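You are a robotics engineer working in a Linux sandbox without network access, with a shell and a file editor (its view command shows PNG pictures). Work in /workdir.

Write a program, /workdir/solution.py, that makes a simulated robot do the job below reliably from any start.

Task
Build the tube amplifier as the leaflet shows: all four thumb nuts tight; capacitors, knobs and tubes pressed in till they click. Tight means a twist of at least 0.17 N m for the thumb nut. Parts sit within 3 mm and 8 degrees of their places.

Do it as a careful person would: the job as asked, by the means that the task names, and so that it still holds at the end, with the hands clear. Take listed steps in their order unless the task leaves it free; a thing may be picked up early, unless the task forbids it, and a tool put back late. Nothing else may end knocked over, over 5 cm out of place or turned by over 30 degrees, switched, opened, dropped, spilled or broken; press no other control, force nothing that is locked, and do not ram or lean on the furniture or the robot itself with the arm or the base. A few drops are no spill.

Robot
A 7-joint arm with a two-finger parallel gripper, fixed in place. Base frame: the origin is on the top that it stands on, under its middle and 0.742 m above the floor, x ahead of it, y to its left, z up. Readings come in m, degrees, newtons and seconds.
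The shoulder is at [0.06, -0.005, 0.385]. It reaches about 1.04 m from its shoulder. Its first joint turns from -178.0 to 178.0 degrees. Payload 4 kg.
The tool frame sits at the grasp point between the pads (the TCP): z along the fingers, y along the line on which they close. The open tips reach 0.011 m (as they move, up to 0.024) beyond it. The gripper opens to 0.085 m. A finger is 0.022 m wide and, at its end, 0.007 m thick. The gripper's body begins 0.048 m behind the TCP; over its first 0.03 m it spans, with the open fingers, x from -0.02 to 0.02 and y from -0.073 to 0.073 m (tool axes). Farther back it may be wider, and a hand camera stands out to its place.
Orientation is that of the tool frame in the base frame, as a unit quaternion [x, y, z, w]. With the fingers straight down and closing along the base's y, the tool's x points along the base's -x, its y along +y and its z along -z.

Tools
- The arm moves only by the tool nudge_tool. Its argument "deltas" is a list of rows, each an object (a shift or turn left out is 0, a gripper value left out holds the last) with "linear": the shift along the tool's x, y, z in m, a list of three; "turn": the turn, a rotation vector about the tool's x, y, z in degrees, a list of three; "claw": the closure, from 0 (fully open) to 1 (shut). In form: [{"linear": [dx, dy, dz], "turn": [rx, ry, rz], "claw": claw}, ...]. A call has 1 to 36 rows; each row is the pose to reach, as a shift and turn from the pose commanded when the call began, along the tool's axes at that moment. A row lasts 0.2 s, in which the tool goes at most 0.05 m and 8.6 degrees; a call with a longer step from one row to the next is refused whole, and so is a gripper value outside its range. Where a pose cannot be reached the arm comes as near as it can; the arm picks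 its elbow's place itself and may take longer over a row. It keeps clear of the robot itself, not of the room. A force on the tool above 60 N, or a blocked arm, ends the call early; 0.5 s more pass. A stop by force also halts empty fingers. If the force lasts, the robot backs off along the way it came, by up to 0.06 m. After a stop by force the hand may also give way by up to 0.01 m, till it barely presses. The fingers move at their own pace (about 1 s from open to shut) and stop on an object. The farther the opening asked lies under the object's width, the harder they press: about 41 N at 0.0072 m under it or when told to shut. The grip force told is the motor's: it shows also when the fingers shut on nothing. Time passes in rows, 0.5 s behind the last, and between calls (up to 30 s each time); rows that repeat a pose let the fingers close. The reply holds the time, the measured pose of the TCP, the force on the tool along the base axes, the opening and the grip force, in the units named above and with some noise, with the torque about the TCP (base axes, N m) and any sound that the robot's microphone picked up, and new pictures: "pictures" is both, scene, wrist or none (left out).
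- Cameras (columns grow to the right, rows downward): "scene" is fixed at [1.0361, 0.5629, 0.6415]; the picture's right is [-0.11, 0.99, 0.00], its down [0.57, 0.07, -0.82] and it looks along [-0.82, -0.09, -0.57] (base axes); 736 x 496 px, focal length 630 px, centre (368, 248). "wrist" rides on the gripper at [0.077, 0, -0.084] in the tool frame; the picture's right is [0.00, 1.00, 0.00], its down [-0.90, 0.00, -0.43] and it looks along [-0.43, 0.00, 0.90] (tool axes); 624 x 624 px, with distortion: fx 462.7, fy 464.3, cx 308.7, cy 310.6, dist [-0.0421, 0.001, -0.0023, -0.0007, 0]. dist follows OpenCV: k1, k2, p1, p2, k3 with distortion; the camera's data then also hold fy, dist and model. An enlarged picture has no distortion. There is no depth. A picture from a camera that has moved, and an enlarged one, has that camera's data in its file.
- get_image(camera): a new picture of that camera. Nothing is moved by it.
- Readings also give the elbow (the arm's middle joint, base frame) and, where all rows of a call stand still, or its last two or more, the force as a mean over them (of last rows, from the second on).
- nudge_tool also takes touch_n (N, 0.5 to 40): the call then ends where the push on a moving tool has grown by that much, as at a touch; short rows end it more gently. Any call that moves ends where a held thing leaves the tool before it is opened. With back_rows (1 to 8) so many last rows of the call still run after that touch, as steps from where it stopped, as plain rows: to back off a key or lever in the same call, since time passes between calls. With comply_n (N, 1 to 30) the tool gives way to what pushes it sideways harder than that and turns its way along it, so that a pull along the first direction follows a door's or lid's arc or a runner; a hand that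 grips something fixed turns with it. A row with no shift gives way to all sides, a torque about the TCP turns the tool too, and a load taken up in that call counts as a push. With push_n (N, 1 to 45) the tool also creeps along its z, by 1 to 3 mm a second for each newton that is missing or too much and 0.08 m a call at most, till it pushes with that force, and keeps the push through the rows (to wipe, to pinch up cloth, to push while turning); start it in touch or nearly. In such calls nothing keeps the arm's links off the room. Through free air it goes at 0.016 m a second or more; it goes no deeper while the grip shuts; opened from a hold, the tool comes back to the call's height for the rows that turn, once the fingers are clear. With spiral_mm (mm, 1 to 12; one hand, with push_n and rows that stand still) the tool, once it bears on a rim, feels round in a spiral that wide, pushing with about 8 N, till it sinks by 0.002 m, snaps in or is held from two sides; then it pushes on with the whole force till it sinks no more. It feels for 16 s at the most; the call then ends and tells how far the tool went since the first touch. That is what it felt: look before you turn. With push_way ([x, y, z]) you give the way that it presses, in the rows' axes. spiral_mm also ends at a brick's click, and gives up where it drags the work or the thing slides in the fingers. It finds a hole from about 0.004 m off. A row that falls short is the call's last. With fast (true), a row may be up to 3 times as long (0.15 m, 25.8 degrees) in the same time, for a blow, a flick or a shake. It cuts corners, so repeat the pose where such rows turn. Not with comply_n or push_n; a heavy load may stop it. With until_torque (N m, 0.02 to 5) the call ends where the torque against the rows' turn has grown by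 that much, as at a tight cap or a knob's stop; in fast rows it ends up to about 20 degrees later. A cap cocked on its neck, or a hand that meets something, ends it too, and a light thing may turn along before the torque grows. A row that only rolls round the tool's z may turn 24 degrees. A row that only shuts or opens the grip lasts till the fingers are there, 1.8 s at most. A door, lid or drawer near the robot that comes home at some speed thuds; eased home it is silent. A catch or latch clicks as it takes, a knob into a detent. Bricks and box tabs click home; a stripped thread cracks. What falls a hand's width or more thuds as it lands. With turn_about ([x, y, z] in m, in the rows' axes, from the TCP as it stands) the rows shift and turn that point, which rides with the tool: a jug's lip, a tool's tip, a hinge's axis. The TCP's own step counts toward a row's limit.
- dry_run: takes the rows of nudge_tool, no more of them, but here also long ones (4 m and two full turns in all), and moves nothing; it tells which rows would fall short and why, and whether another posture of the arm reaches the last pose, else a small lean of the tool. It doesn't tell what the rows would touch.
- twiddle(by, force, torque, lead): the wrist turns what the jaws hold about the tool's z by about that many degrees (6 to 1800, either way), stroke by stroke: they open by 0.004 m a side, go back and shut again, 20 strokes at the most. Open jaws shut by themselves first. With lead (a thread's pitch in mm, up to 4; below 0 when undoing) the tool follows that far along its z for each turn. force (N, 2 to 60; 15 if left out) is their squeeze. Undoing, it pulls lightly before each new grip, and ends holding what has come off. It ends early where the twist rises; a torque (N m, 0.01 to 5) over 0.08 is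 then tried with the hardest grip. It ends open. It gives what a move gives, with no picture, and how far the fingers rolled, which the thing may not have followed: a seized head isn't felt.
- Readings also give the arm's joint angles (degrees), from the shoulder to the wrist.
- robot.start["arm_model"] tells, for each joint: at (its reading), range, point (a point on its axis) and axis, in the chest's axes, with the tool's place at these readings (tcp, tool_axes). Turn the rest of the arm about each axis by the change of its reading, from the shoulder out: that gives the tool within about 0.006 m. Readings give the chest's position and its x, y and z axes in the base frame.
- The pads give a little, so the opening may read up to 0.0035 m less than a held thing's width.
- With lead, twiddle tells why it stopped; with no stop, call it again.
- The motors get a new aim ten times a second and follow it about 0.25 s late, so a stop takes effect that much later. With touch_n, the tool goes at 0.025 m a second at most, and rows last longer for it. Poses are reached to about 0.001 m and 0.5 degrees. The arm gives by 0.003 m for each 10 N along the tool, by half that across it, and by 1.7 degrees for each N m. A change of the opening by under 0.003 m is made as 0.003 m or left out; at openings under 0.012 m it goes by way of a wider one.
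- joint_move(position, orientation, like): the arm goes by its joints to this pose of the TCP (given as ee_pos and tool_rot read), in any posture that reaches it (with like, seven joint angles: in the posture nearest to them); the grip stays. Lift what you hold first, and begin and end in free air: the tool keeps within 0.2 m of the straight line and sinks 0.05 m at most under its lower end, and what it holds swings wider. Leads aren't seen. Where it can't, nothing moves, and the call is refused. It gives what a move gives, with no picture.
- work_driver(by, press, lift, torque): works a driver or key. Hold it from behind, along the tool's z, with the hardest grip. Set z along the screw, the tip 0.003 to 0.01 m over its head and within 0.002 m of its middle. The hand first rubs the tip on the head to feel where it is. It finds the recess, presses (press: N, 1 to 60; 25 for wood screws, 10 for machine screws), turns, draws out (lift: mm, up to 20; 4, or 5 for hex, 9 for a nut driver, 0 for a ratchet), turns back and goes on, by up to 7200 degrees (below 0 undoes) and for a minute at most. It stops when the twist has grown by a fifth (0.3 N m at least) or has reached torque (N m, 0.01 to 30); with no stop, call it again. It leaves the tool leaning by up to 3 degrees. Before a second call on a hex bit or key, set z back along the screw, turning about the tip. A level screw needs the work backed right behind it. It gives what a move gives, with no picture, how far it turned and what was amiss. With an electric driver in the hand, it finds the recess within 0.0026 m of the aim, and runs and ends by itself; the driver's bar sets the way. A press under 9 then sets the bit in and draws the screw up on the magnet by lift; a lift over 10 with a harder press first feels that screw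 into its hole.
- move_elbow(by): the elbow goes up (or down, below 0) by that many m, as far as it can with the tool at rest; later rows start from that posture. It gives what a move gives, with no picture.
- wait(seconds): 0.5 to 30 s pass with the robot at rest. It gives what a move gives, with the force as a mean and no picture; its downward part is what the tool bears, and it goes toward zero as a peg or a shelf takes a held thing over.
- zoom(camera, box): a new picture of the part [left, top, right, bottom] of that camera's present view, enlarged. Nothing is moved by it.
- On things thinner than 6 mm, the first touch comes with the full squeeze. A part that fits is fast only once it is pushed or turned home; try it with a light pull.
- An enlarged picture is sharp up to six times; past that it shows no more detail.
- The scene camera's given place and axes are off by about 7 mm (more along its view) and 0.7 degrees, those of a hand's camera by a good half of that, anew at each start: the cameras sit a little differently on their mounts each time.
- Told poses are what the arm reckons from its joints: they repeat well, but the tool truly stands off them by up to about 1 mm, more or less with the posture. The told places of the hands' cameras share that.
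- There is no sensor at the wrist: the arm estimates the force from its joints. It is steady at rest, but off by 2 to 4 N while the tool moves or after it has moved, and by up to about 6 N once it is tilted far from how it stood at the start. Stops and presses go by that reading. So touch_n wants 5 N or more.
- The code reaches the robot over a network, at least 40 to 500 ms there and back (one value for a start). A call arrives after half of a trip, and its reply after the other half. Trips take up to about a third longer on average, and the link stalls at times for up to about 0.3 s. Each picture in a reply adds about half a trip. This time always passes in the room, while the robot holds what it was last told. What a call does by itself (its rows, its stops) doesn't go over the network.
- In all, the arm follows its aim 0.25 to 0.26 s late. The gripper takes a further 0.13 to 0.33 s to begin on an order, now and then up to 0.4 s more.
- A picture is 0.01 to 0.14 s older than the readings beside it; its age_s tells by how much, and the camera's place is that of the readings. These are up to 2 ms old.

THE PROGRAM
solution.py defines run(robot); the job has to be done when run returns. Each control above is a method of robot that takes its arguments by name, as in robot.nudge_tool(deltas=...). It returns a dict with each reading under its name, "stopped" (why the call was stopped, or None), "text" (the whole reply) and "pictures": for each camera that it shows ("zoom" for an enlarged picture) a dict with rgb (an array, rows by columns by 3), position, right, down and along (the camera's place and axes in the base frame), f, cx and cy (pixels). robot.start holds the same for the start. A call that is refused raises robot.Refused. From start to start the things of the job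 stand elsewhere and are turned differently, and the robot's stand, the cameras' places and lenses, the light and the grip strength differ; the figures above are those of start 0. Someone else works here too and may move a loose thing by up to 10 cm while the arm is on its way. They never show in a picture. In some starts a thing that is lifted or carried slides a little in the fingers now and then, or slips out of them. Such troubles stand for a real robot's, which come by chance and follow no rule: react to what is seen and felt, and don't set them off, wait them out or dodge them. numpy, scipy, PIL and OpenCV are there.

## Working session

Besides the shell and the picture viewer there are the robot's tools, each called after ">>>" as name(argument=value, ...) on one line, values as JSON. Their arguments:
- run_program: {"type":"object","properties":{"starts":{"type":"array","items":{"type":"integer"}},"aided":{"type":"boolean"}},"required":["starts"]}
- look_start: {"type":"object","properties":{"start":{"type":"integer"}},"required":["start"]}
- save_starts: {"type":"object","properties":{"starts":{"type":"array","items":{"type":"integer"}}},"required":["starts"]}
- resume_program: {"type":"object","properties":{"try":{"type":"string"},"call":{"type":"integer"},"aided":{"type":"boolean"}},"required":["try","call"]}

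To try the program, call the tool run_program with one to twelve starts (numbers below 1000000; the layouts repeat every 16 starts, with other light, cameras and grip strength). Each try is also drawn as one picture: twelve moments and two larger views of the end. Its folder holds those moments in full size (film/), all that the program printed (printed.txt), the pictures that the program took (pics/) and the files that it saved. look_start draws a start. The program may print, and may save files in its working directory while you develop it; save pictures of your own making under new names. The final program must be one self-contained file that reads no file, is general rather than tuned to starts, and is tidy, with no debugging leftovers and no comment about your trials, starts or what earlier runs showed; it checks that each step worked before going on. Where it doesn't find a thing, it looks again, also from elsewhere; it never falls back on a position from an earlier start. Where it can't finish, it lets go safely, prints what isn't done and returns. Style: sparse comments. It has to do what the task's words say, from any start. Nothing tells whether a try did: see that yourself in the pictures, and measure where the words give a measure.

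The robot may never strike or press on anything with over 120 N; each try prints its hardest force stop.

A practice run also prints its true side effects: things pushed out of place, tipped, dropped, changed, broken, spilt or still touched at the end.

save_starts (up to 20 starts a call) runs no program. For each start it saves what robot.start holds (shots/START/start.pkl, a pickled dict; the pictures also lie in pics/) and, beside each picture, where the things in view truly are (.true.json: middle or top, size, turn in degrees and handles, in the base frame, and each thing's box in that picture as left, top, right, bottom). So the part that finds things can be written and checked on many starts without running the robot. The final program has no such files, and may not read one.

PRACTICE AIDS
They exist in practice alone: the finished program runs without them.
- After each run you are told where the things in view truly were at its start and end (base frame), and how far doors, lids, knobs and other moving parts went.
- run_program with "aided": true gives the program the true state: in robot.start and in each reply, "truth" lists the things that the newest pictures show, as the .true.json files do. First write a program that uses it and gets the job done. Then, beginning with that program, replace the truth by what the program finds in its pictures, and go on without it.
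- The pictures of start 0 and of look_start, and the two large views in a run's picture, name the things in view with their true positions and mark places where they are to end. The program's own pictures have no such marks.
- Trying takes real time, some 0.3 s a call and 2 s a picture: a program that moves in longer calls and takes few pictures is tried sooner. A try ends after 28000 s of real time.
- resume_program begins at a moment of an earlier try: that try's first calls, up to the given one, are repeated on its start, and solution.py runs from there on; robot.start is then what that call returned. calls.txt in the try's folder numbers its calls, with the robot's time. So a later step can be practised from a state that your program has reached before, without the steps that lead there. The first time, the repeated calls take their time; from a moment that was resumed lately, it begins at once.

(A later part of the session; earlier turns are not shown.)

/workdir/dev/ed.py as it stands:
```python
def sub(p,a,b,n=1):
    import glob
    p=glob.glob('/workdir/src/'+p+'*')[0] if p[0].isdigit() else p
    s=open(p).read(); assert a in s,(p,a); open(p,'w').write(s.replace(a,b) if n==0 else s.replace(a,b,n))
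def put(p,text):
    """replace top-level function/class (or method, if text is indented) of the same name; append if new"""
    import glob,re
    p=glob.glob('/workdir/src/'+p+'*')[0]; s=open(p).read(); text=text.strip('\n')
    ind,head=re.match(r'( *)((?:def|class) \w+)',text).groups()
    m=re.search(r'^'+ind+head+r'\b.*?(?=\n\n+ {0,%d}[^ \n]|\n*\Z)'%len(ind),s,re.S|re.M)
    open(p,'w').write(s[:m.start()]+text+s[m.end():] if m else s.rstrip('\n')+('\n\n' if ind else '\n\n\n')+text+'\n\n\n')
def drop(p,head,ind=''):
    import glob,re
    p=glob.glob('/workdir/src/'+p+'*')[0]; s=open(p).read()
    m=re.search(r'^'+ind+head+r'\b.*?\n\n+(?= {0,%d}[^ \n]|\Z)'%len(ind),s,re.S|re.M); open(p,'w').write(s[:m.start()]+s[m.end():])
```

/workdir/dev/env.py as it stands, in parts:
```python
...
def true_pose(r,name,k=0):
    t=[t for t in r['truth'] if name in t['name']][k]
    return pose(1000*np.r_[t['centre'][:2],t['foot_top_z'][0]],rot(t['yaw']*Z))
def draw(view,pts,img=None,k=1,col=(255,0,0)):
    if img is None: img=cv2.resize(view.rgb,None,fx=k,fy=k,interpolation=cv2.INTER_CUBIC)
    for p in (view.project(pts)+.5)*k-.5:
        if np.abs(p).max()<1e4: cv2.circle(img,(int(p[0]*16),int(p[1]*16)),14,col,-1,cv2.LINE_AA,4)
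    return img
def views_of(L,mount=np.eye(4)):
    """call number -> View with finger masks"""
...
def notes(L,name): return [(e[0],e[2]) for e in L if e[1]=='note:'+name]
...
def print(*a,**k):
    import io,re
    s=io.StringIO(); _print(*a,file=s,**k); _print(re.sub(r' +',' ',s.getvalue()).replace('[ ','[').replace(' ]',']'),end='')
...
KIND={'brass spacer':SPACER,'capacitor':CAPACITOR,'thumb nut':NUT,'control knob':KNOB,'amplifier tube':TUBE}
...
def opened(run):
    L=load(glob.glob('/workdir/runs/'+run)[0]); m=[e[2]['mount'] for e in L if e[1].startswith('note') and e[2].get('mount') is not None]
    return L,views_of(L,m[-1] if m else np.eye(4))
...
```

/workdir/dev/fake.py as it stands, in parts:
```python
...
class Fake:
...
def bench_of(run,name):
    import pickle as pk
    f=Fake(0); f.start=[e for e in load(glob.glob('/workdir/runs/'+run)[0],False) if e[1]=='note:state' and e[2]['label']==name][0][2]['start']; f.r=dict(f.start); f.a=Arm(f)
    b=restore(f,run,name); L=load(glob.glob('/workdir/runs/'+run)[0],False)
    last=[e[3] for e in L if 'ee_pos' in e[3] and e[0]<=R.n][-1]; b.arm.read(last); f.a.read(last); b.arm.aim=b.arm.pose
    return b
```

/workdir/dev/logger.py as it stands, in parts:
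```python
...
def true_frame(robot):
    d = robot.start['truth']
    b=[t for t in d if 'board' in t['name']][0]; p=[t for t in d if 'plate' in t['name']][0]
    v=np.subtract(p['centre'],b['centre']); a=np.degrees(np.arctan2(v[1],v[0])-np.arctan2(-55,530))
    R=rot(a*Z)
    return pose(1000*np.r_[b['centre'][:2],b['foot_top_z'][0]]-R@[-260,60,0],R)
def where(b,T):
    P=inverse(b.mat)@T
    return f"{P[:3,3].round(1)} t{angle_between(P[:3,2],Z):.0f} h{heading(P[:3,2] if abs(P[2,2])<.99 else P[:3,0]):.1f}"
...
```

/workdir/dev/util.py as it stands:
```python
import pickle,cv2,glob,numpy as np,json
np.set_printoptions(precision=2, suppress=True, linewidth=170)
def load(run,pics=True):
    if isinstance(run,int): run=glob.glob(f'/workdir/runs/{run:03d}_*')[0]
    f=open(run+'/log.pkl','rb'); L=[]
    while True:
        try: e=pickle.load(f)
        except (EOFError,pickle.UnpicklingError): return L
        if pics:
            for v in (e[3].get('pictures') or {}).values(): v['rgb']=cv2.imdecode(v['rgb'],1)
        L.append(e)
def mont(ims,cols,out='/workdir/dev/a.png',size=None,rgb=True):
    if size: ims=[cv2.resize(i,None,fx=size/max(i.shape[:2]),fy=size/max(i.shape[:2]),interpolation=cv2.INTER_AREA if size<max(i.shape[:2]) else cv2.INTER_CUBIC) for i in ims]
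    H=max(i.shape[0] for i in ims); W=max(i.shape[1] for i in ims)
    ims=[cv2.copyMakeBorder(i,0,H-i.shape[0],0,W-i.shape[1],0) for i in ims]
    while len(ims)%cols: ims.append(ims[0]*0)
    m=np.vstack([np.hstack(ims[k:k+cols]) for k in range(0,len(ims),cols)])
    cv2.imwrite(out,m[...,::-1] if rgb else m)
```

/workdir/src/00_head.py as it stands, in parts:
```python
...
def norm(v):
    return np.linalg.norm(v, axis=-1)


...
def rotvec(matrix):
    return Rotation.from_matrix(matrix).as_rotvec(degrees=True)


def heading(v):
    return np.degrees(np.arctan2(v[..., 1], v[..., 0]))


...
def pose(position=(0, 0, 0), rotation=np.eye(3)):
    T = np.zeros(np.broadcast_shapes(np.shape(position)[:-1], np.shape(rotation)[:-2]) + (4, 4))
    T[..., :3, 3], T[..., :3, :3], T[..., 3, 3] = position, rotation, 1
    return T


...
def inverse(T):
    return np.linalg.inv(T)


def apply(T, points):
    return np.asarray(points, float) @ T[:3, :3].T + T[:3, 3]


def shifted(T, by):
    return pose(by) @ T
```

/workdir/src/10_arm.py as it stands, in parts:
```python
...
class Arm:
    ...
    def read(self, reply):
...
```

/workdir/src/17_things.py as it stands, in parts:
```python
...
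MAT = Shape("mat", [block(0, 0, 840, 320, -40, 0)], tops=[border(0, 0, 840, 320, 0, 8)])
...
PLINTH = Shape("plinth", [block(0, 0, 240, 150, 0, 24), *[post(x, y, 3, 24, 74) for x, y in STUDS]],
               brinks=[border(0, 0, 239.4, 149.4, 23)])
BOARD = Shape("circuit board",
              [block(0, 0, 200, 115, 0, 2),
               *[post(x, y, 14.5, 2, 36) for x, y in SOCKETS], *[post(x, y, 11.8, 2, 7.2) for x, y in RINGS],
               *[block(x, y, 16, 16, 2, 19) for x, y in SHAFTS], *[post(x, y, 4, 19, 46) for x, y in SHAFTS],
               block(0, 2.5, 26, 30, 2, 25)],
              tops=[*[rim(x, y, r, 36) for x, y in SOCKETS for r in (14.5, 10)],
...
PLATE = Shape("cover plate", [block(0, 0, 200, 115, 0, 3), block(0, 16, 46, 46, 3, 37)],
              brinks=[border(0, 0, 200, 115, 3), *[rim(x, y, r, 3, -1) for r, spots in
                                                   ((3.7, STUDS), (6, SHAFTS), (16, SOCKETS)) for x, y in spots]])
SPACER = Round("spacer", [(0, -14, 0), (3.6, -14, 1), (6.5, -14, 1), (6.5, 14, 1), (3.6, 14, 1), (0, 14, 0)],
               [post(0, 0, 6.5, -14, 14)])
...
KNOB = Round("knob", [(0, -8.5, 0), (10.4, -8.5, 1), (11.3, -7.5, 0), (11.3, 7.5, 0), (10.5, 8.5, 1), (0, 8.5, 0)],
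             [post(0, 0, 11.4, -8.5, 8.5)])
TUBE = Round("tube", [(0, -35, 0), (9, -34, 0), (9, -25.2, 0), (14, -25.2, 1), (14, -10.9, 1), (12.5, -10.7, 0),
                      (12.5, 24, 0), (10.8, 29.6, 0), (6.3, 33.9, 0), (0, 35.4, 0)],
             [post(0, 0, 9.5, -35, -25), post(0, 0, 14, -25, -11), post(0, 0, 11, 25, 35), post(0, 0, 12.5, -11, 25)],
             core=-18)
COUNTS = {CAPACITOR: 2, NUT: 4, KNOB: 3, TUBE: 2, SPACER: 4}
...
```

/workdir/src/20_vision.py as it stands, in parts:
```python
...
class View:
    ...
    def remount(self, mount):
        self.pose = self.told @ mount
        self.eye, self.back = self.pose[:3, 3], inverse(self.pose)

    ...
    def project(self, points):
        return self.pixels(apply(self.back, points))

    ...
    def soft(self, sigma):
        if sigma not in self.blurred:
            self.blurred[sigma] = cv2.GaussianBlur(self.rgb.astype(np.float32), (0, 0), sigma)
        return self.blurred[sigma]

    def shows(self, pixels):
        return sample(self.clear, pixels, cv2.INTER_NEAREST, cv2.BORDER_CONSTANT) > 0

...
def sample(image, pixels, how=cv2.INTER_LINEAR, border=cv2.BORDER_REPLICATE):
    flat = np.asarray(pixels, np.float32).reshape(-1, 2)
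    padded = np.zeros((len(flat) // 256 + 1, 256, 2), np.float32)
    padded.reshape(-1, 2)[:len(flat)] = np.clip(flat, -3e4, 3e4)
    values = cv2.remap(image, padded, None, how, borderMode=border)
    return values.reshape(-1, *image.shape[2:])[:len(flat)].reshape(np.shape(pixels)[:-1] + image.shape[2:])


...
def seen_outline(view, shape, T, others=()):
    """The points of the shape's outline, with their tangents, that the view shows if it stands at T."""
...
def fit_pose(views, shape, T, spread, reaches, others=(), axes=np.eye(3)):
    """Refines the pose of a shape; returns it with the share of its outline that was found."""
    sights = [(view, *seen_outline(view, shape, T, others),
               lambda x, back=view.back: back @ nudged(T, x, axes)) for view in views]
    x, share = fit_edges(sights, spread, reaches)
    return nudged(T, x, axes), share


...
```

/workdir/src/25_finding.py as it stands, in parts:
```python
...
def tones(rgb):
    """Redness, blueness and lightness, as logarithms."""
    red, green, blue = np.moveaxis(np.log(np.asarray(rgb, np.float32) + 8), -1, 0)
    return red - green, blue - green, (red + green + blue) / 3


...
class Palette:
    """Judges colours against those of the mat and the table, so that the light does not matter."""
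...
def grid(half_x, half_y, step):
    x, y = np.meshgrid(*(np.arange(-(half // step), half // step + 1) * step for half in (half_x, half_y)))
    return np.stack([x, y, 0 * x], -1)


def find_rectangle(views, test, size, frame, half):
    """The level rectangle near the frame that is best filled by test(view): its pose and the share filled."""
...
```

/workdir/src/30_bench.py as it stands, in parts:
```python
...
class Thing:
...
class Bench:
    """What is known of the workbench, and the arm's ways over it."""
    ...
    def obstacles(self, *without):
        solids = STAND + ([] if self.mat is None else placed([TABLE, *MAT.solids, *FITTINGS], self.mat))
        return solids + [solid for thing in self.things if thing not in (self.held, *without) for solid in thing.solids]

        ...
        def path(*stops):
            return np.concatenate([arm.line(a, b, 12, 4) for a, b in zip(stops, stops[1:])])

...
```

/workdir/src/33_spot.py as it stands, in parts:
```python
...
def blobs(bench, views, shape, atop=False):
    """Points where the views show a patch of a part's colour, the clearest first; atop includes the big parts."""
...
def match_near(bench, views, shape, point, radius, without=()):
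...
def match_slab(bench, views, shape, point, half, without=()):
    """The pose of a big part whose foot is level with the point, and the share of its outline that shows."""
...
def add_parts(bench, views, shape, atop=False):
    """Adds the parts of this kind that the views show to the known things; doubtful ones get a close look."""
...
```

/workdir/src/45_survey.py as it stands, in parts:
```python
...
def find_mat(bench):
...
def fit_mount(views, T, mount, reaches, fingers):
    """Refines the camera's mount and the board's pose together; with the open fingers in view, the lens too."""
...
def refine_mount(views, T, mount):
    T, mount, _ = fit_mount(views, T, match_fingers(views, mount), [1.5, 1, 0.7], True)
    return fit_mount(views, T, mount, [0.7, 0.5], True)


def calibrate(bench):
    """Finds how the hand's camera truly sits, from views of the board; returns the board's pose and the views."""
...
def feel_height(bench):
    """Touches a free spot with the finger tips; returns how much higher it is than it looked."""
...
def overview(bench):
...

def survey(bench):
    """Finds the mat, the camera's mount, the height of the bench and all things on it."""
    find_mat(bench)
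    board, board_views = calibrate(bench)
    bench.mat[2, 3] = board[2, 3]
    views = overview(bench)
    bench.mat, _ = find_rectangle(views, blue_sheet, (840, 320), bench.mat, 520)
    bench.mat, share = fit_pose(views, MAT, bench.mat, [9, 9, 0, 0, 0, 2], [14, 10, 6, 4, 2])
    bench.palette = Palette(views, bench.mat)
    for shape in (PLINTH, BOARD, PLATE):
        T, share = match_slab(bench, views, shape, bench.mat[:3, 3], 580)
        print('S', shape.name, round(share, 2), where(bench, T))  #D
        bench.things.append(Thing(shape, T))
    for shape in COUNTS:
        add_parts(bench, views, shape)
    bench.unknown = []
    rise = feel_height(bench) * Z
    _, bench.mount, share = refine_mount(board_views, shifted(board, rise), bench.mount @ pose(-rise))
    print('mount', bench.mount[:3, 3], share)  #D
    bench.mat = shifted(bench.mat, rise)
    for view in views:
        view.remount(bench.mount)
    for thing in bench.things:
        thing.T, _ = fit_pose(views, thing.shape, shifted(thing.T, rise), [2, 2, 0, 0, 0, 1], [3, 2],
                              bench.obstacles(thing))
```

```bash
cd /workdir; for d in runs/023*; do echo $d $(grep "^S circ\|^S cover\|^touch" $d/out.txt | tr '\n' ' '); done; cat > dev/t.py <<'EOF'
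from env import *
L,V=opened('023_start69'); n,st=notes(L,'state')[0]; M=st['mat']
full=[e[0] for e in L if e[1]=='zoom' and e[2]['box']==[0,0,624,624] and e[0]<n][-9:]
views=[V[k] for k in full]
mont([draw(v,apply(M,seen_outline(v,MAT,M)[0])) for v in views],3,size=520)
T=M
for r in ([14,10,6,4,2],[2,2,1.5]):
    T,s=fit_pose(views,MAT,T,[9,9,0,0,0,2],r); print(s,(inverse(M)@T)[:3,3],heading((inverse(M)@T)[:3,0]))
EOF
python3 dev/t.py
```

```text
runs/023_start64 S circuit board 0.96 [-260. 60.3 -0.] t0 h-0.0 S cover plate 0.99 [270.1 5.1 0.] t0 h-0.0 touch 0.2
runs/023_start66 S circuit board 0.71 [-260. 60.1 0.] t0 h-0.1 S cover plate 0.68 [269.9 4.7 0.] t0 h0.0 touch -0.3
runs/023_start67 S circuit board 0.85 [-259.4 59.9 -0.] t0 h-0.1 S cover plate 0.6 [270.4 5.1 0.] t0 h0.4 touch -1.0
runs/023_start68 S circuit board 0.89 [-260.2 60.1 0.] t0 h-0.0 S cover plate 0.67 [269.7 4.7 0.] t0 h-0.2 touch -0.5
runs/023_start69 S circuit board 0.35 [-261.4 59.3 -0.] t0 h0.0 S cover plate 0.19 [499. 452.2 -0.] t0 h87.9 touch 1.6
runs/023_start70 S circuit board 0.86 [-259.6 59.8 -0.] t0 h-0.1 S cover plate 0.73 [270.3 5. 0.] t0 h0.1 touch -1.1
runs/023_start71 S circuit board 0.82 [-260.1 60. -0.] t0 h0.0 S cover plate 0.5 [269.9 4.2 0.] t0 h0.1 touch -0.4
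runs/023_start73 S circuit board 0.69 [-260.3 60.4 -0.] t0 h-0.0 S cover plate 0.68 [270.1 4.7 0.] t0 h-0.1 touch 0.8
0.3625866050808314 [-0.11 -2.62 -0.] -0.230660396301442
0.36416184971098264 [-0.29 -3.02 -0.] -0.3224018636022508
```

View /workdir/dev/a.png

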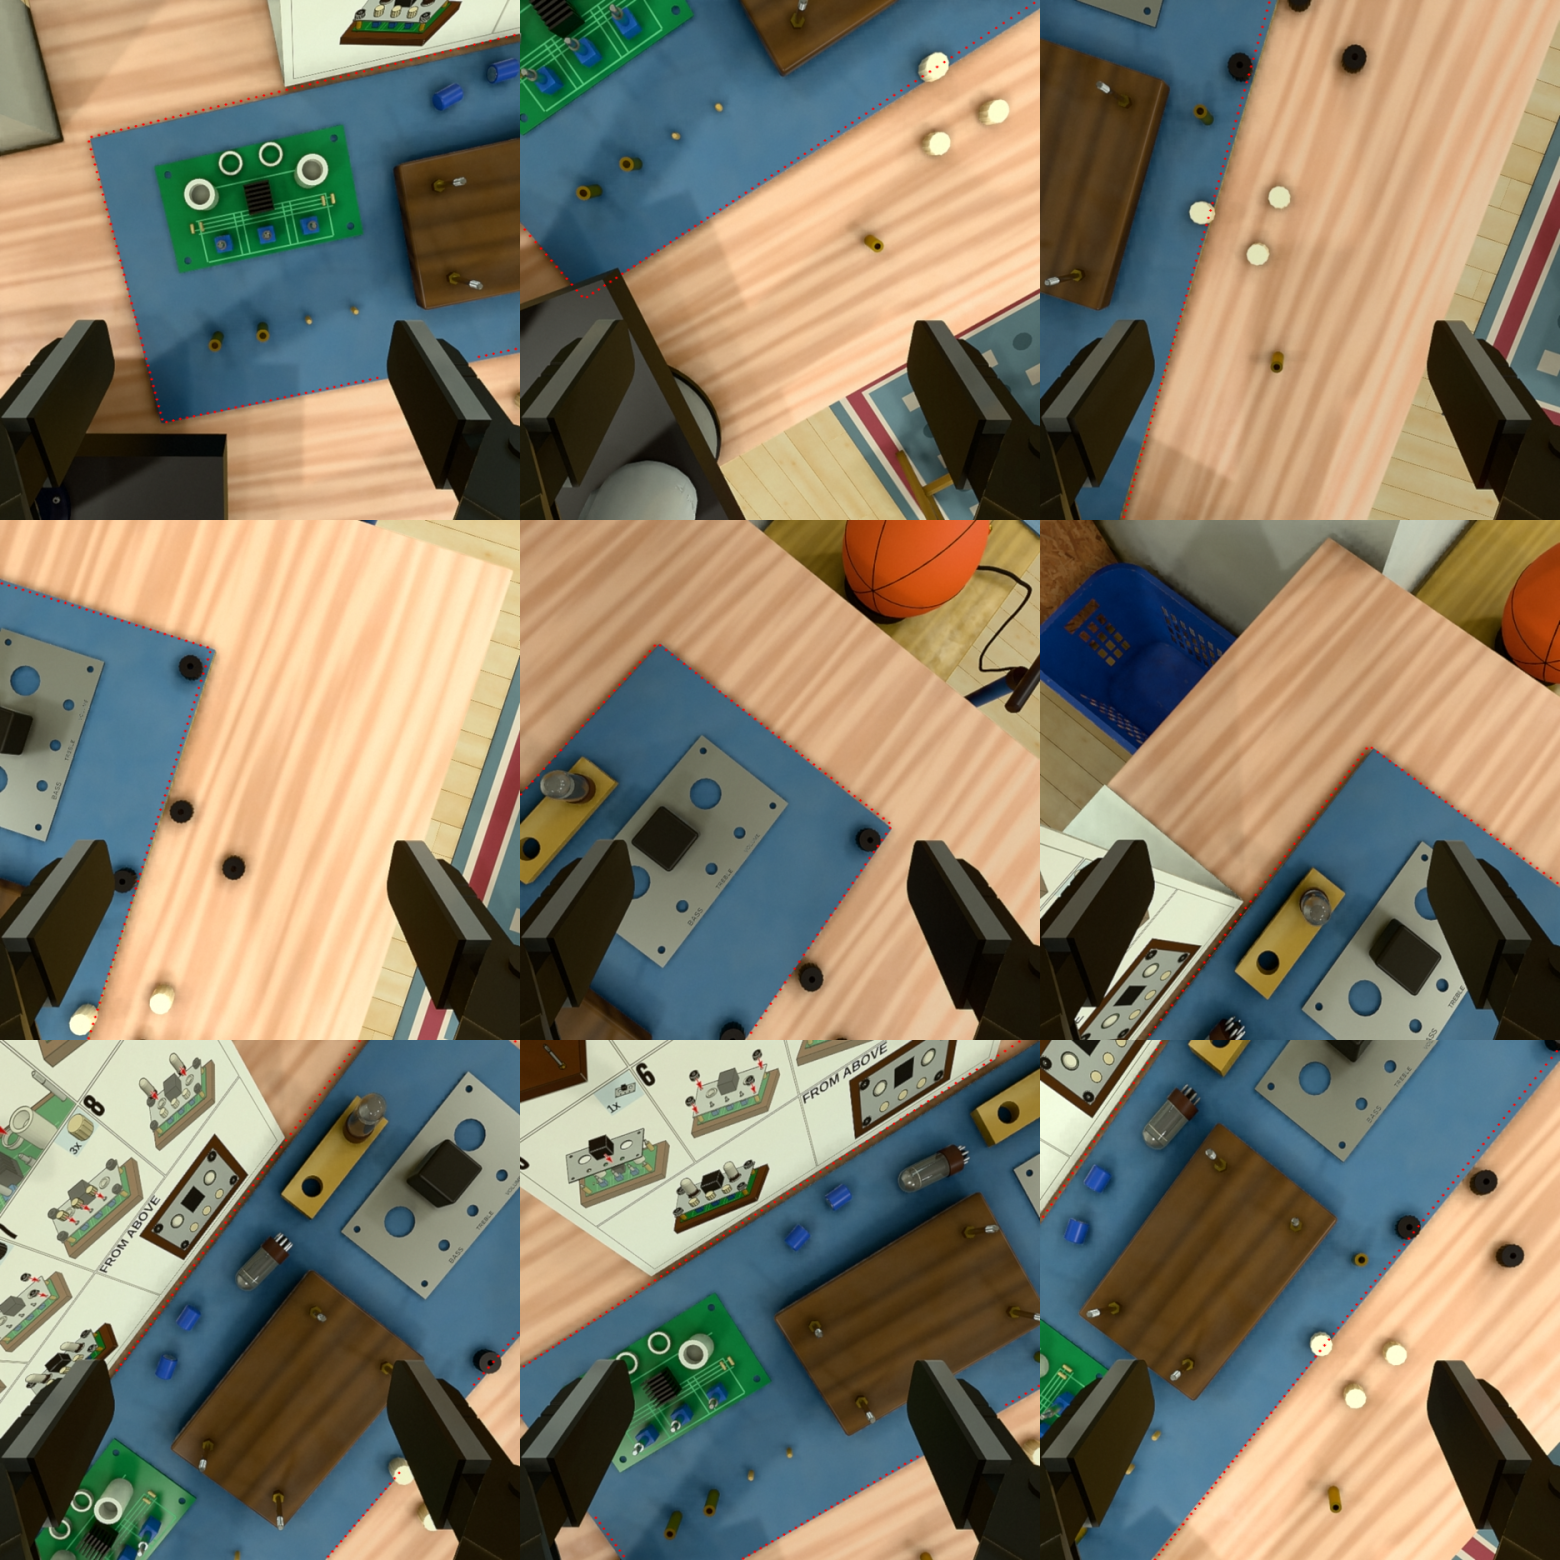

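```bash
cd /workdir; head -24 runs/023_start69/out.txt | cut -c1-120; grep -h "^mount" runs/023*/out.txt; cat > dev/t.py <<'EOF'
from env import *
L,V=opened('023_start69'); n,st=notes(L,'state')[0]; M=st['mat']
full=[e[0] for e in L if e[1]=='zoom' and e[2]['box']==[0,0,624,624] and e[0]<n]
print(full); views=[V[k] for k in full[-15:-9]]
T=true_pose(L[0][3],'circuit'); m=st['mount']; print(T[:3,3],m[:3,3],rotvec(m[:3,:3]))
for v in views:
    P,s=fit_pose([v],BOARD,T,[8,8,8,0,0,3],[7,5,3,2,1]); print(v.n,s,P[:3,3],heading(P[:3,0]))
for v in views: 
    e=[e for e in L if e[0]==v.n and e[1]=='zoom'][0]; print(e[3]['pictures']['zoom'].get('age_s'),[ (t['centre'],t['yaw']) for t in e[3]['truth'] if 'circ' in t['name']])
mont([draw(v,apply(T,seen_outline(v,BOARD,T)[0])) for v in views],3,size=520)
EOF
python3 dev/t.py
```

```text
S plinth 0.55 [-3.6 -11. 0.] t0 h-1.4
S circuit board 0.35 [-261.4 59.3 -0.] t0 h0.0
S cover plate 0.19 [499. 452.2 -0.] t0 h87.9
S capacitor 0.43 0.45 [-54.7 116.2 9.1] t93 h14.3
S capacitor 0.36 0.5 [3.9 129. 9.5] t88 h1.7
S thumb nut 0.55 0.63 [391.6 -147.8 7.] t0 h-11.9
S thumb nut 0.46 0.63 [204.1 -257.2 -4.1] t0 h-11.9
S thumb nut 0.43 0.51 [158.6 -152.3 4.9] t0 h-11.9
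S thumb nut 0.35 0.42 [246.3 -186.9 -2.3] t0 h-11.9
S knob 0.39 0.1 [555.5 -396.3 3.7] t75 h-88.2
S knob 0.38 0.59 [-15.1 -223.3 -2.5] t0 h-11.9
S knob 0.31 0.12 [576. -361.4 4.8] t60 h-93.1
S knob 0.28 0.08 [506.8 -394.6 4.2] t73 h-86.2
S knob 0.28 0.1 [194.2 314.6 2.3] t90 h177.6
S tube 0.38 0.46 [257.4 110.8 38.2] t0 h-11.9
S tube 0.35 0.15 [-461.5 -119.2 23.9] t60 h166.8
S tube 0.27 0.48 [95.9 102.5 12.4] t92 h172.5
S spacer 0.4 0.51 [101.3 -131.7 12.5] t0 h-11.9
S spacer 0.37 0.72 [-334.4 -78.2 12.8] t0 h-11.9
S spacer 0.36 0.6 [-120.8 -280.4 5.] t0 h-11.9
S spacer 0.35 0.7 [-284.3 -78.1 15.5] t0 h-11.9
touch 1.6
mount [3.12 3.11 6.35] 0.8530612244897959
== circuit board (0, 0) t 188.7
mount [3.59 0.5 -1.86] 0.9634271099744246
mount [0.97 -3.62 -0.58] 0.9601837672281777
mount [-3.33 1.45 1.28] 0.8675530554845308
mount [-0.28 0.2 -7.93] 0.9590657960823706
mount [3.12 3.11 6.35] 0.8530612244897959
mount [-1.71 2.7 -6.32] 0.9252169474221542
mount [-1.47 -4.36 -5.02] 0.9595070422535211
mount [0. -0.35 -1.18] 0.9343268502147006
[2, 4, 6, 8, 10, 12, 14, 16, 18, 20, 22, 24, 26, 28, 30, 32, 34]
[152. 435. 2.] [3.12 3.11 6.35] [0.24 -0.71 0.52]
6 0.9736842105263158 [152.02 435.4 2.71] 11.12661254605911
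8 0.9750889679715302 [150.95 434.66 1.79] 11.174470374876678
10 0.9826254826254827 [152.16 435.5 2.3] 11.13722457762685
12 0.985239852398524 [151.86 435.34 2.68] 11.028454346211639
14 1.0 [152.14 435.55 2.22] 11.132842648883477
16 0.9876977152899824 [151.73 435.32 2.42] 11.07036838316875
0.103 [([0.152, 0.435, 0.025], 12.0)]
0.095 [([0.152, 0.435, 0.025], 12.0)]
0.109 [([0.152, 0.435, 0.025], 12.0)]
0.11 [([0.152, 0.435, 0.025], 12.0)]
0.102 [([0.152, 0.435, 0.025], 12.0)]
0.101 [([0.152, 0.435, 0.025], 12.0)]
```

```bash
cd /workdir; ls runs | tr '\n' ' '; cat > dev/col.py <<'EOF'
from fake import *
import os
def gather(run):
    L=load(run); 
    if 'truth' not in L[0][3] or L[0][3]['time']>0: return
    m=[e[2]['mount'] for e in L if e[1].startswith('note') and e[2].get('mount') is not None]
    if not m: return
    class r: start=L[0][3]
    M=true_frame(r); V=views_of(L,m[0]); first=min([n for n,_ in notes(L,'state')]+[n for n,_ in notes(L,'close')]+[999])
    views=[V[e[0]] for e in L if e[1]=='zoom' and e[2]['box']==[0,0,624,624] and e[0]<first and e[0] in V and 330<V[e[0]].eye[2]<430]
    pal=Palette(views,M); out={}
    spots={'plate':apply(true_pose(r.start,'plate'),[(x,y,3) for x in (-75,75,-25,25) for y in (-50,-22)]+[(80,20,3),(-80,20,3)]),'plinth':apply(true_pose(r.start,'plinth'),grid(60,30,20).reshape(-1,3)+24*Z)}
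    for t in r.start['truth']:
        if 'knob' in t['name']: spots['knob']=1000*np.r_[t['centre'][:2],t['foot_top_z'][1]]+grid(3,3,3).reshape(-1,3)
    for k,P in spots.items():
        out[k]=np.array([np.median(np.transpose(tones(sample(v.soft(1),v.project(P)))),0) for v in views if v.shows(v.project(P)).all()])
    return vars(pal),out
D=pickle.load(open('dev/col.pkl','rb')) if os.path.exists('dev/col.pkl') else {}
for run in sorted(glob.glob('runs/*')):
    if run[5:8]>='012' and run not in D: D[run]=gather(run)
pickle.dump(D,open('dev/col.pkl','wb'))
for run,d in D.items():
    if not d or run[5:8]<(sys.argv+['0'])[1]: continue
    p,o=d; m,w=p['mat'],p['table']; s=f"{run[5:]:12} m{m} w{w}"
    for k in ('plate','knob'):
        a=o[k]
        if len(a):
            cool=(a[:,1]-a[:,0]-w[1]+w[0])/(m[1]-m[0]-w[1]+w[0]); s+=f" |{k} {np.median(a,0)} c{np.array([cool.min(),cool.max()])}"
    print(s)
EOF
rm -f dev/col.pkl; python3 dev/col.py
```

```text
002_start14 003_start6 004_start6 006_start0 006_start1 006_start4 007_start4 008_start0 008_start11 008_start4 009_start6 010_start0 010_start11 010_start7 011_start11 012_start23 013_start11 013_start32 013_start35 013_start38 013_start40 013_start41 013_start42 013_start44 013_start45 013_start46 013_start47 013_start49 014_start14 014_start8 015_start14 015_start8 016_start14 016_start8 017_start8 018_start14 018_start8 019_start8 020_start8 021_start8 022_start8 023_start64 023_start66 023_start67 023_start68 023_start69 023_start70 023_start71 023_start73 024_start71 012_start23 m[-0.47 0.19 4.53] w[0.19 -0.59 4.77] |plate [0.03 -0.06 4.77] c[0.47 0.48] |knob [0.04 -0.2 5.38] c[0.37 0.38]
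013_start11 m[-0.38 0.37 4.6] w[0.2 -0.07 5.26] |knob [0.03 0.02 5.33] c[0.24 0.25]
013_start35 m[-0.46 0.11 4.42] w[0.24 -0.33 4.93] |plate [0.07 -0.04 5.05] c[0.4 0.4] |knob [0.1 -0.14 5.3] c[0.27 0.29]
013_start38 m[-0.39 0.06 4.61] w[0.05 -0.44 5.28] |plate [-0.03 -0.14 5.11] c[0.41 0.41] |knob [-0.01 -0.23 5.42] c[0.28 0.31]
013_start42 m[-0.37 0.2 4.46] w[0.16 -0.32 4.85] |plate [0.05 -0.01 4.75] c[0.4 0.4] |knob [0.08 -0.09 5.36] c[0.29 0.31]
013_start44 m[-0.41 0.28 4.74] w[0.18 -0.46 5.07] |plate [0.04 -0.02 5.13] c[0.43 0.43] |knob [0.03 -0.13 5.5] c[0.33 0.39]
013_start45 m[-0.43 0.2 4.73] w[0.11 -0.55 5.14] |plate [0. -0.03 5.41] c[0.49 0.49] |knob [0.02 -0.14 5.43] c[0.39 0.39]
013_start46 m[-0.48 0.17 4.83] w[0.11 -0.25 5.16] |plate [-0.1 -0.06 5.01] c[0.4 0.4] |knob [0. -0.02 5.56] c[0.3 0.35]
013_start47 m[-0.54 0.25 4.66] w[0.19 -0.29 5.1] |knob [-0.03 -0.03 5.54] c[0.36 0.38]
013_start49 m[-0.48 0.18 4.41] w[0.19 -0.38 4.9] |plate [-0.02 -0.04 5.04] c[0.44 0.44] |knob [0.01 -0.14 5.43] c[0.34 0.35]
014_start14 m[-0.45 0.22 4.52] w[0.13 -0.45 5.07] |plate [-0.06 0. 5.25] c[0.52 0.52] |knob [-0.02 -0.1 5.51] c[0.39 0.4]
014_start8 m[-0.49 0.15 4.61] w[0.33 -0.18 5.11] |plate [0.02 -0. 5.11] c[0.42 0.43] |knob [0.04 -0.1 5.5] c[0.32 0.42]
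015_start14 m[-0.45 0.22 4.52] w[0.13 -0.45 5.07] |plate [-0.06 0. 5.26] c[0.52 0.52] |knob [-0.02 -0.1 5.5] c[0.39 0.4]
015_start8 m[-0.49 0.15 4.61] w[0.33 -0.18 5.11] |plate [0.02 0. 5.11] c[0.42 0.43] |knob [0.04 -0.1 5.49] c[0.32 0.42]
016_start14 m[-0.45 0.22 4.52] w[0.13 -0.45 5.07] |plate [-0.06 0. 5.25] c[0.52 0.52] |knob [-0.02 -0.1 5.51] c[0.4 0.4]
016_start8 m[-0.49 0.16 4.61] w[0.33 -0.18 5.09] |plate [0.02 0. 5.06] c[0.42 0.43] |knob [0.04 -0.1 5.5] c[0.31 0.42]
018_start14 m[-0.45 0.22 4.52] w[0.13 -0.45 5.07] |plate [-0.06 0. 5.25] c[0.52 0.52] |knob [-0.02 -0.1 5.51] c[0.4 0.4]
018_start8 m[-0.49 0.15 4.61] w[0.33 -0.18 5.1] |plate [0.01 -0. 5.11] c[0.42 0.43] |knob [0.04 -0.1 5.49] c[0.31 0.43]
023_start64 m[-0.45 0.21 4.53] w[0.18 -0.52 4.95] |plate [0.03 0.03 4.97] c[0.51 0.51] |knob [-0. -0.07 5.55] c[0.46 0.47]
023_start66 m[-0.37 0.22 4.59] w[0.23 -0.27 5.13] |plate [0. 0.04 5.15] c[0.49 0.49] |knob [0.02 -0.05 5.34] c[0.39 0.39]
023_start67 m[-0.39 0.11 4.75] w[0.12 -0.27 5.22] |plate [-0.05 -0.09 5.06] c[0.39 0.39] |knob [-0. -0.08 5.55] c[0.34 0.41]
023_start68 m[-0.33 0.17 4.71] w[0.16 -0.56 5.06] |plate [-0.01 -0.05 5.] c[0.56 0.56] |knob [-0.02 -0.09 5.4] c[0.53 0.53]
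023_start69 m[-0.43 0.18 4.6] w[0.22 -0.25 5.23] |knob [-0.01 -0.2 5.5] c[0.25 0.28]
023_start70 m[-0.42 0.33 4.76] w[0.12 -0.38 5.13] |plate [-0.09 0.03 5.08] c[0.49 0.49] |knob [-0.04 -0.04 5.5] c[0.4 0.41]
023_start71 m[-0.5 0.25 4.59] w[0.07 -0.31 4.88] |plate [-0.1 -0.02 5.08] c[0.41 0.41] |knob [-0.08 -0.12 5.38] c[0.3 0.31]
023_start73 m[-0.44 0.29 4.75] w[0.06 -0.5 5.1] |knob [-0.03 -0.05 5.49] c[0.41 0.43]
```

```bash
cd /workdir; cat > dev/e.py <<'EOF'
exec(open('dev/ed.py').read())
put('45','''
def survey(bench):
    """Finds the mat, the camera's mount, the height of the bench and all things on it."""
    find_mat(bench)
    board, board_views = calibrate(bench)
    bench.mat[2, 3] = board[2, 3]
    views = overview(bench)
    for reaches in ([6, 4, 3], [2, 1.5, 1]):
        board, bench.mount, _ = fit_mount(board_views + views, board, bench.mount, reaches, False)
    bench.mat[2, 3] = board[2, 3]
    find_things(bench, views)
    rise = feel_height(bench) * Z
    _, bench.mount, share = refine_mount(board_views + views, shifted(board, rise), bench.mount @ pose(-rise))
    print('mount', bench.mount[:3, 3], share)  #D
    bench.mat = shifted(bench.mat, rise)
    for view in views:
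        view.remount(bench.mount)
    for thing in bench.things:
        thing.T, _ = fit_pose(views, thing.shape, shifted(thing.T, rise), [2, 2, 0, 0, 0, 1], [3, 2],
                              bench.obstacles(thing))
''')
sub('45','def survey(bench):','''def find_things(bench, views):
    bench.mat, _ = find_rectangle(views, blue_sheet, (840, 320), bench.mat, 520)
    bench.mat, _ = fit_pose(views, MAT, bench.mat, [9, 9, 0, 0, 0, 2], [14, 10, 6, 4, 2])
    bench.palette = Palette(views, bench.mat)
    for shape in (PLINTH, BOARD, PLATE):
        T, share = match_slab(bench, views, shape, bench.mat[:3, 3], 580)
        print('S', shape.name, round(share, 2), where(bench, T))  #D
        bench.things.append(Thing(shape, T))
    for shape in COUNTS:
        add_parts(bench, views, shape)
    bench.unknown = []


def survey(bench):''')
EOF
python3 dev/e.py; cat > dev/surv.py <<'EOF'
# offline replay of the survey on logged wide views
from fake import *
import env
for k in ('where','off','R'): setattr(env,k,globals()[k])
env.print=lambda *a,**k:0
for run in sorted(sum((glob.glob('runs/'+a) for a in sys.argv[1:]),[])):
    L=load(run); f=Fake(0); f.start=L[0][3]; b=Bench(f); M=true_frame(f); b.mat=M.copy()
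    first=notes(L,'state')[0][0]; V=views_of(L)
    wide=[V[e[0]] for e in L if e[1]=='zoom' and e[2]['box']==[0,0,624,624] and e[0]<=first][-15:]
    it=iter(wide)
    def look(*a,**k):
        v=next(it); v.remount(np.eye(4) if b.mount is None else b.mount); return v
    b.look=look; env.feel_height=lambda b:M[2,3]-b.mat[2,3]; env.close_views=lambda *a,**k:[]
    o=[]
    def add(b,views,sh):
        F=[match_near(b,views,sh,p,12-sh.core) for p in blobs(b,views,sh)[:COUNTS[sh]+7]]; s=''
        P=[1000*np.array(t['centre']) for t in f.start['truth'] if KIND.get(t['name']) is sh]
        good=[k for k,(sc,T) in enumerate(F) if T is not None and (norm(P-T[:3,3]).min()<5 or sh is KNOB and sc>.45)]
        o.append(sh.name[-4:]+':'+','.join(f'{k}/{F[k][0]*100:.0f}' for k in good)+f' x{100*max([F[k][0] for k in range(len(F)) if k not in good]+[0]):.0f}')
        for k in good: b.things.append(Thing(sh,F[k][1]))
    env.add_parts=add; survey(b); E=inverse(M)@b.mat
    print(run[5:],E[:2,3].round(1),heading(E[:3,0]).round(2),[round(float(norm((t.T-true_pose(f.start,t.shape.name))[:3,3])),1) for t in b.things[:3]],*o)
EOF
time (python3 dev/surv.py '023_start6*' > dev/o1.txt 2>&1 & python3 dev/surv.py '023_start7*' '018*' > dev/o2.txt 2>&1; wait); cat dev/o1.txt dev/o2.txt
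```

```text
Traceback (most recent call last):
  File "/workdir/dev/surv.py", line 21, in <module>
    env.add_parts=add; survey(b); E=inverse(M)@b.mat
                       ~~~~~~^^^
  File "ALL", line 1277, in survey
  File "ALL", line 1255, in overview
  File "/workdir/dev/surv.py", line 12, in look
    v=next(it); v.remount(np.eye(4) if b.mount is None else b.mount); return v
StopIteration
Traceback (most recent call last):
  File "/workdir/dev/surv.py", line 21, in <module>
    env.add_parts=add; survey(b); E=inverse(M)@b.mat
                       ~~~~~~^^^
  File "ALL", line 1277, in survey
  File "ALL", line 1255, in overview
  File "/workdir/dev/surv.py", line 12, in look
    v=next(it); v.remount(np.eye(4) if b.mount is None else b.mount); return v
StopIteration
real	0m2.556s
user	0m4.442s
sys	0m0.319s
```

```bash
cd /workdir; sed -i 's/    b.look=look; /    b.look=look; env.find_mat=lambda b:setattr(b,"palette",Palette(wide[-9:],M)); /' dev/surv.py; time (python3 dev/surv.py '023_start6*' > dev/o1.txt 2>&1 & python3 dev/surv.py '023_start7*' '018*' > dev/o2.txt 2>&1; wait); cat dev/o1.txt dev/o2.txt
```

```text
023_start64 [0.6 0.3] 0.07 [0.6, 0.8, 1.0] itor:0/59,1/59 x0 nut:0/77,1/73,3/78,4/70 x31 knob:1/79,2/77,3/52,4/77,5/45 x39 tube:2/52,3/48 x27 acer:0/69,1/73,2/82,3/81 x24
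023_start66 [-0.1 -0.3] -0.01 [0.5, 0.3, 0.7] itor:0/57,1/58 x0 nut:0/74,1/78,2/74,3/79 x32 knob:1/77,2/78,3/79 x25 tube:1/62,3/53,4/60 x42 acer:0/75,1/73,2/70,3/79 x18
023_start67 [-1. -0.] 0.07 [0.8, 0.3, 0.3] itor:0/59,1/60 x0 nut:0/78,1/78,2/70,3/76 x28 knob:1/71,2/70,3/77 x21 tube:1/50,3/48,5/50 x35 acer:0/50,1/66,2/65,3/78 x0
023_start68 [-1. -0.3] 0.01 [0.7, 1.1, 1.0] itor:0/62,1/47 x0 nut:0/77,1/76,2/77,3/82 x35 knob:4/74,7/74 x36 tube:3/49,4/53 x22 acer:2/68,4/61,5/78,6/78 x53
023_start69 [0.6 1.5] 0.11 [1.0, 0.1, 501.1] itor:1/60 x36 nut:1/75,2/53,3/62,4/64 x28 knob:2/58,3/63,5/67 x39 tube: x56 acer:0/54,3/71,5/74,8/60 x43
018_start14 [0.7 1.3] 0.16 [1.1, 0.5, 1.6] itor:0/71,1/70 x0 nut:0/78,1/76,2/72,3/70 x30 knob:1/75,2/78,3/67 x38 tube:3/48,4/52 x28 acer:1/71,2/75,3/80,6/65 x44
018_start8 [0.2 0.1] -0.06 [0.8, 0.6, 0.9] itor:0/62,1/71 x0 nut:0/77,1/76,2/74,3/76 x36 knob:1/79,2/78,3/75 x38 tube:3/55,4/43 x19 acer:0/57,1/66,2/70,3/73 x17
023_start70 [-0.3 -0.1] 0.06 [0.4, 0.2, 0.2] itor:0/55,1/47 x0 nut:0/76,1/79,2/79,3/77 x31 knob:1/78,2/76,3/66 x36 tube:0/59,2/45,4/56 x40 acer:1/64,3/66,5/73,6/71 x36
023_start71 [0.2 0.4] 0.01 [1.4, 0.7, 0.8] itor:0/67,1/56 x0 nut:0/76,1/77,2/76,3/77 x37 knob:1/63,2/78,3/79 x42 tube:3/52,4/34 x34 acer:0/61,1/73,2/72,4/80 x37
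023_start73 [0.3 0.3] 0.03 [0.9, 0.1, 0.4] itor:0/56,1/53 x0 nut:0/77,1/79,2/78,3/78 x27 knob:1/77,2/77,3/77 x41 tube:1/57,3/50,4/57 x25 acer:1/43,2/74,3/66,4/62 x35
real	7m2.531s
user	13m50.617s
sys	0m2.319s
```

```bash
cd /workdir; cat > dev/t.py <<'EOF'
from fake import *
import env
for run in sys.argv[1:]:
    L=load('runs/'+run); f=Fake(0); f.start=L[0][3]; b=Bench(f); M=true_frame(f); b.mat=M.copy()
    first=notes(L,'state')[0][0]; V=views_of(L)
    wide=[V[e[0]] for e in L if e[1]=='zoom' and e[2]['box']==[0,0,624,624] and e[0]<=first][-15:]
    it=iter(wide)
    def look(*a,**k):
        v=next(it); v.remount(np.eye(4) if b.mount is None else b.mount); return v
    b.look=look; b.palette=Palette(wide[-9:],M)
    T,views=calibrate(b); m=b.mount
    p=lambda s=0:print(T[:3,3],(heading(T[:3,0])-heading(M[:3,0])).round(2),m[:3,3],rotvec(m[:3,:3]),round(s,2))
    p()
    for r in ([6,4,3],[2,1.5,1]): T,m,s=fit_mount(wide,T,m,r,False); p(s)
    for v in wide:
        v.remount(m); n=len(seen_outline(v,BOARD,T)[0])
        if n: P,s=fit_pose([v],BOARD,T,[8,8,8,0,0,3],[7,5,3,2,1]); print('  ',v.n,n,round(s,2),(P-T)[:3,3],v.project(T[:3,3]).round())
    T,m,s=refine_mount(wide,T,m); p(s)
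EOF
time python3 dev/t.py 023_start69
```

```text
[151.35 436.13 0.78] -1.1 [5.01 0.6 8.02] [0.02 -1.08 1.02] 0
[151.49 435.83 0.94] 0.07 [4.14 2.14 8.12] [0.33 -0.83 -0.06] 0.99
[151.44 435.84 0.82] 0.06 [4.2 1.91 8.13] [0.3 -0.85 -0.03] 0.85
 6 570 0.97 [-0.07 0.15 0.78] [267. 250.]
 8 551 0.92 [-0.07 -0.06 -0.52] [303. 306.]
 10 518 0.98 [-0.1 0.02 0.09] [301. 257.]
 12 541 0.95 [-0.17 0.41 0.77] [315. 253.]
 14 512 1.0 [0.34 0.32 -0.1] [304. 305.]
 16 568 0.99 [0.04 -0.18 -0.21] [299. 252.]
 18 569 0.99 [0.23 -0.04 -0.16] [311. 240.]
 20 27 1.0 [1. -0.04 0.72] [54. 22.]
 30 138 1.0 [-0.31 0.4 0.06] [126. 591.]
 32 302 0.97 [-0.27 -0.27 0.28] [176. 412.]
 34 3 1.0 [-0.65 -1.59 0.24] [-22. 447.]
[151.75 435.52 0.82] 0.14 [2.25 3.03 6.35] [0.34 -0.51 -0.03] 0.79
real	0m5.443s
user	0m5.075s
sys	0m0.530s
```

```bash
cd /workdir; cat > dev/t.py <<'EOF'
from fake import *
ims=[]
for run,sh in (('023_start68',KNOB),('023_start68',SPACER),('023_start69',KNOB),('023_start69',SPACER),('023_start70',TUBE),('023_start70',SPACER)):
    L,V=opened(run); b=bench_of(run,'17'); first=notes(L,'state')[0][0]
    wide=[V[e[0]] for e in L if e[1]=='zoom' and e[2]['box']==[0,0,624,624] and e[0]<=first][-9:]
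    order=list(COUNTS); b.things=[t for t in b.things if t.shape not in order[order.index(sh):]]
    P=blobs(b,wide,sh); im=(blobs.map*255).astype(np.uint8).copy()
    for k,p in enumerate(P[:12]):
        q=apply(inverse(b.mat),p); cv2.putText(im,str(k),(int((q[0]+570)/2),int((q[1]+412)/2)),0,.5,(255,0,0),1)
    ims.append(im)
mont(ims,2)
EOF
time python3 dev/t.py
```

```text
real	0m8.857s
user	0m8.095s
sys	0m0.870s
```

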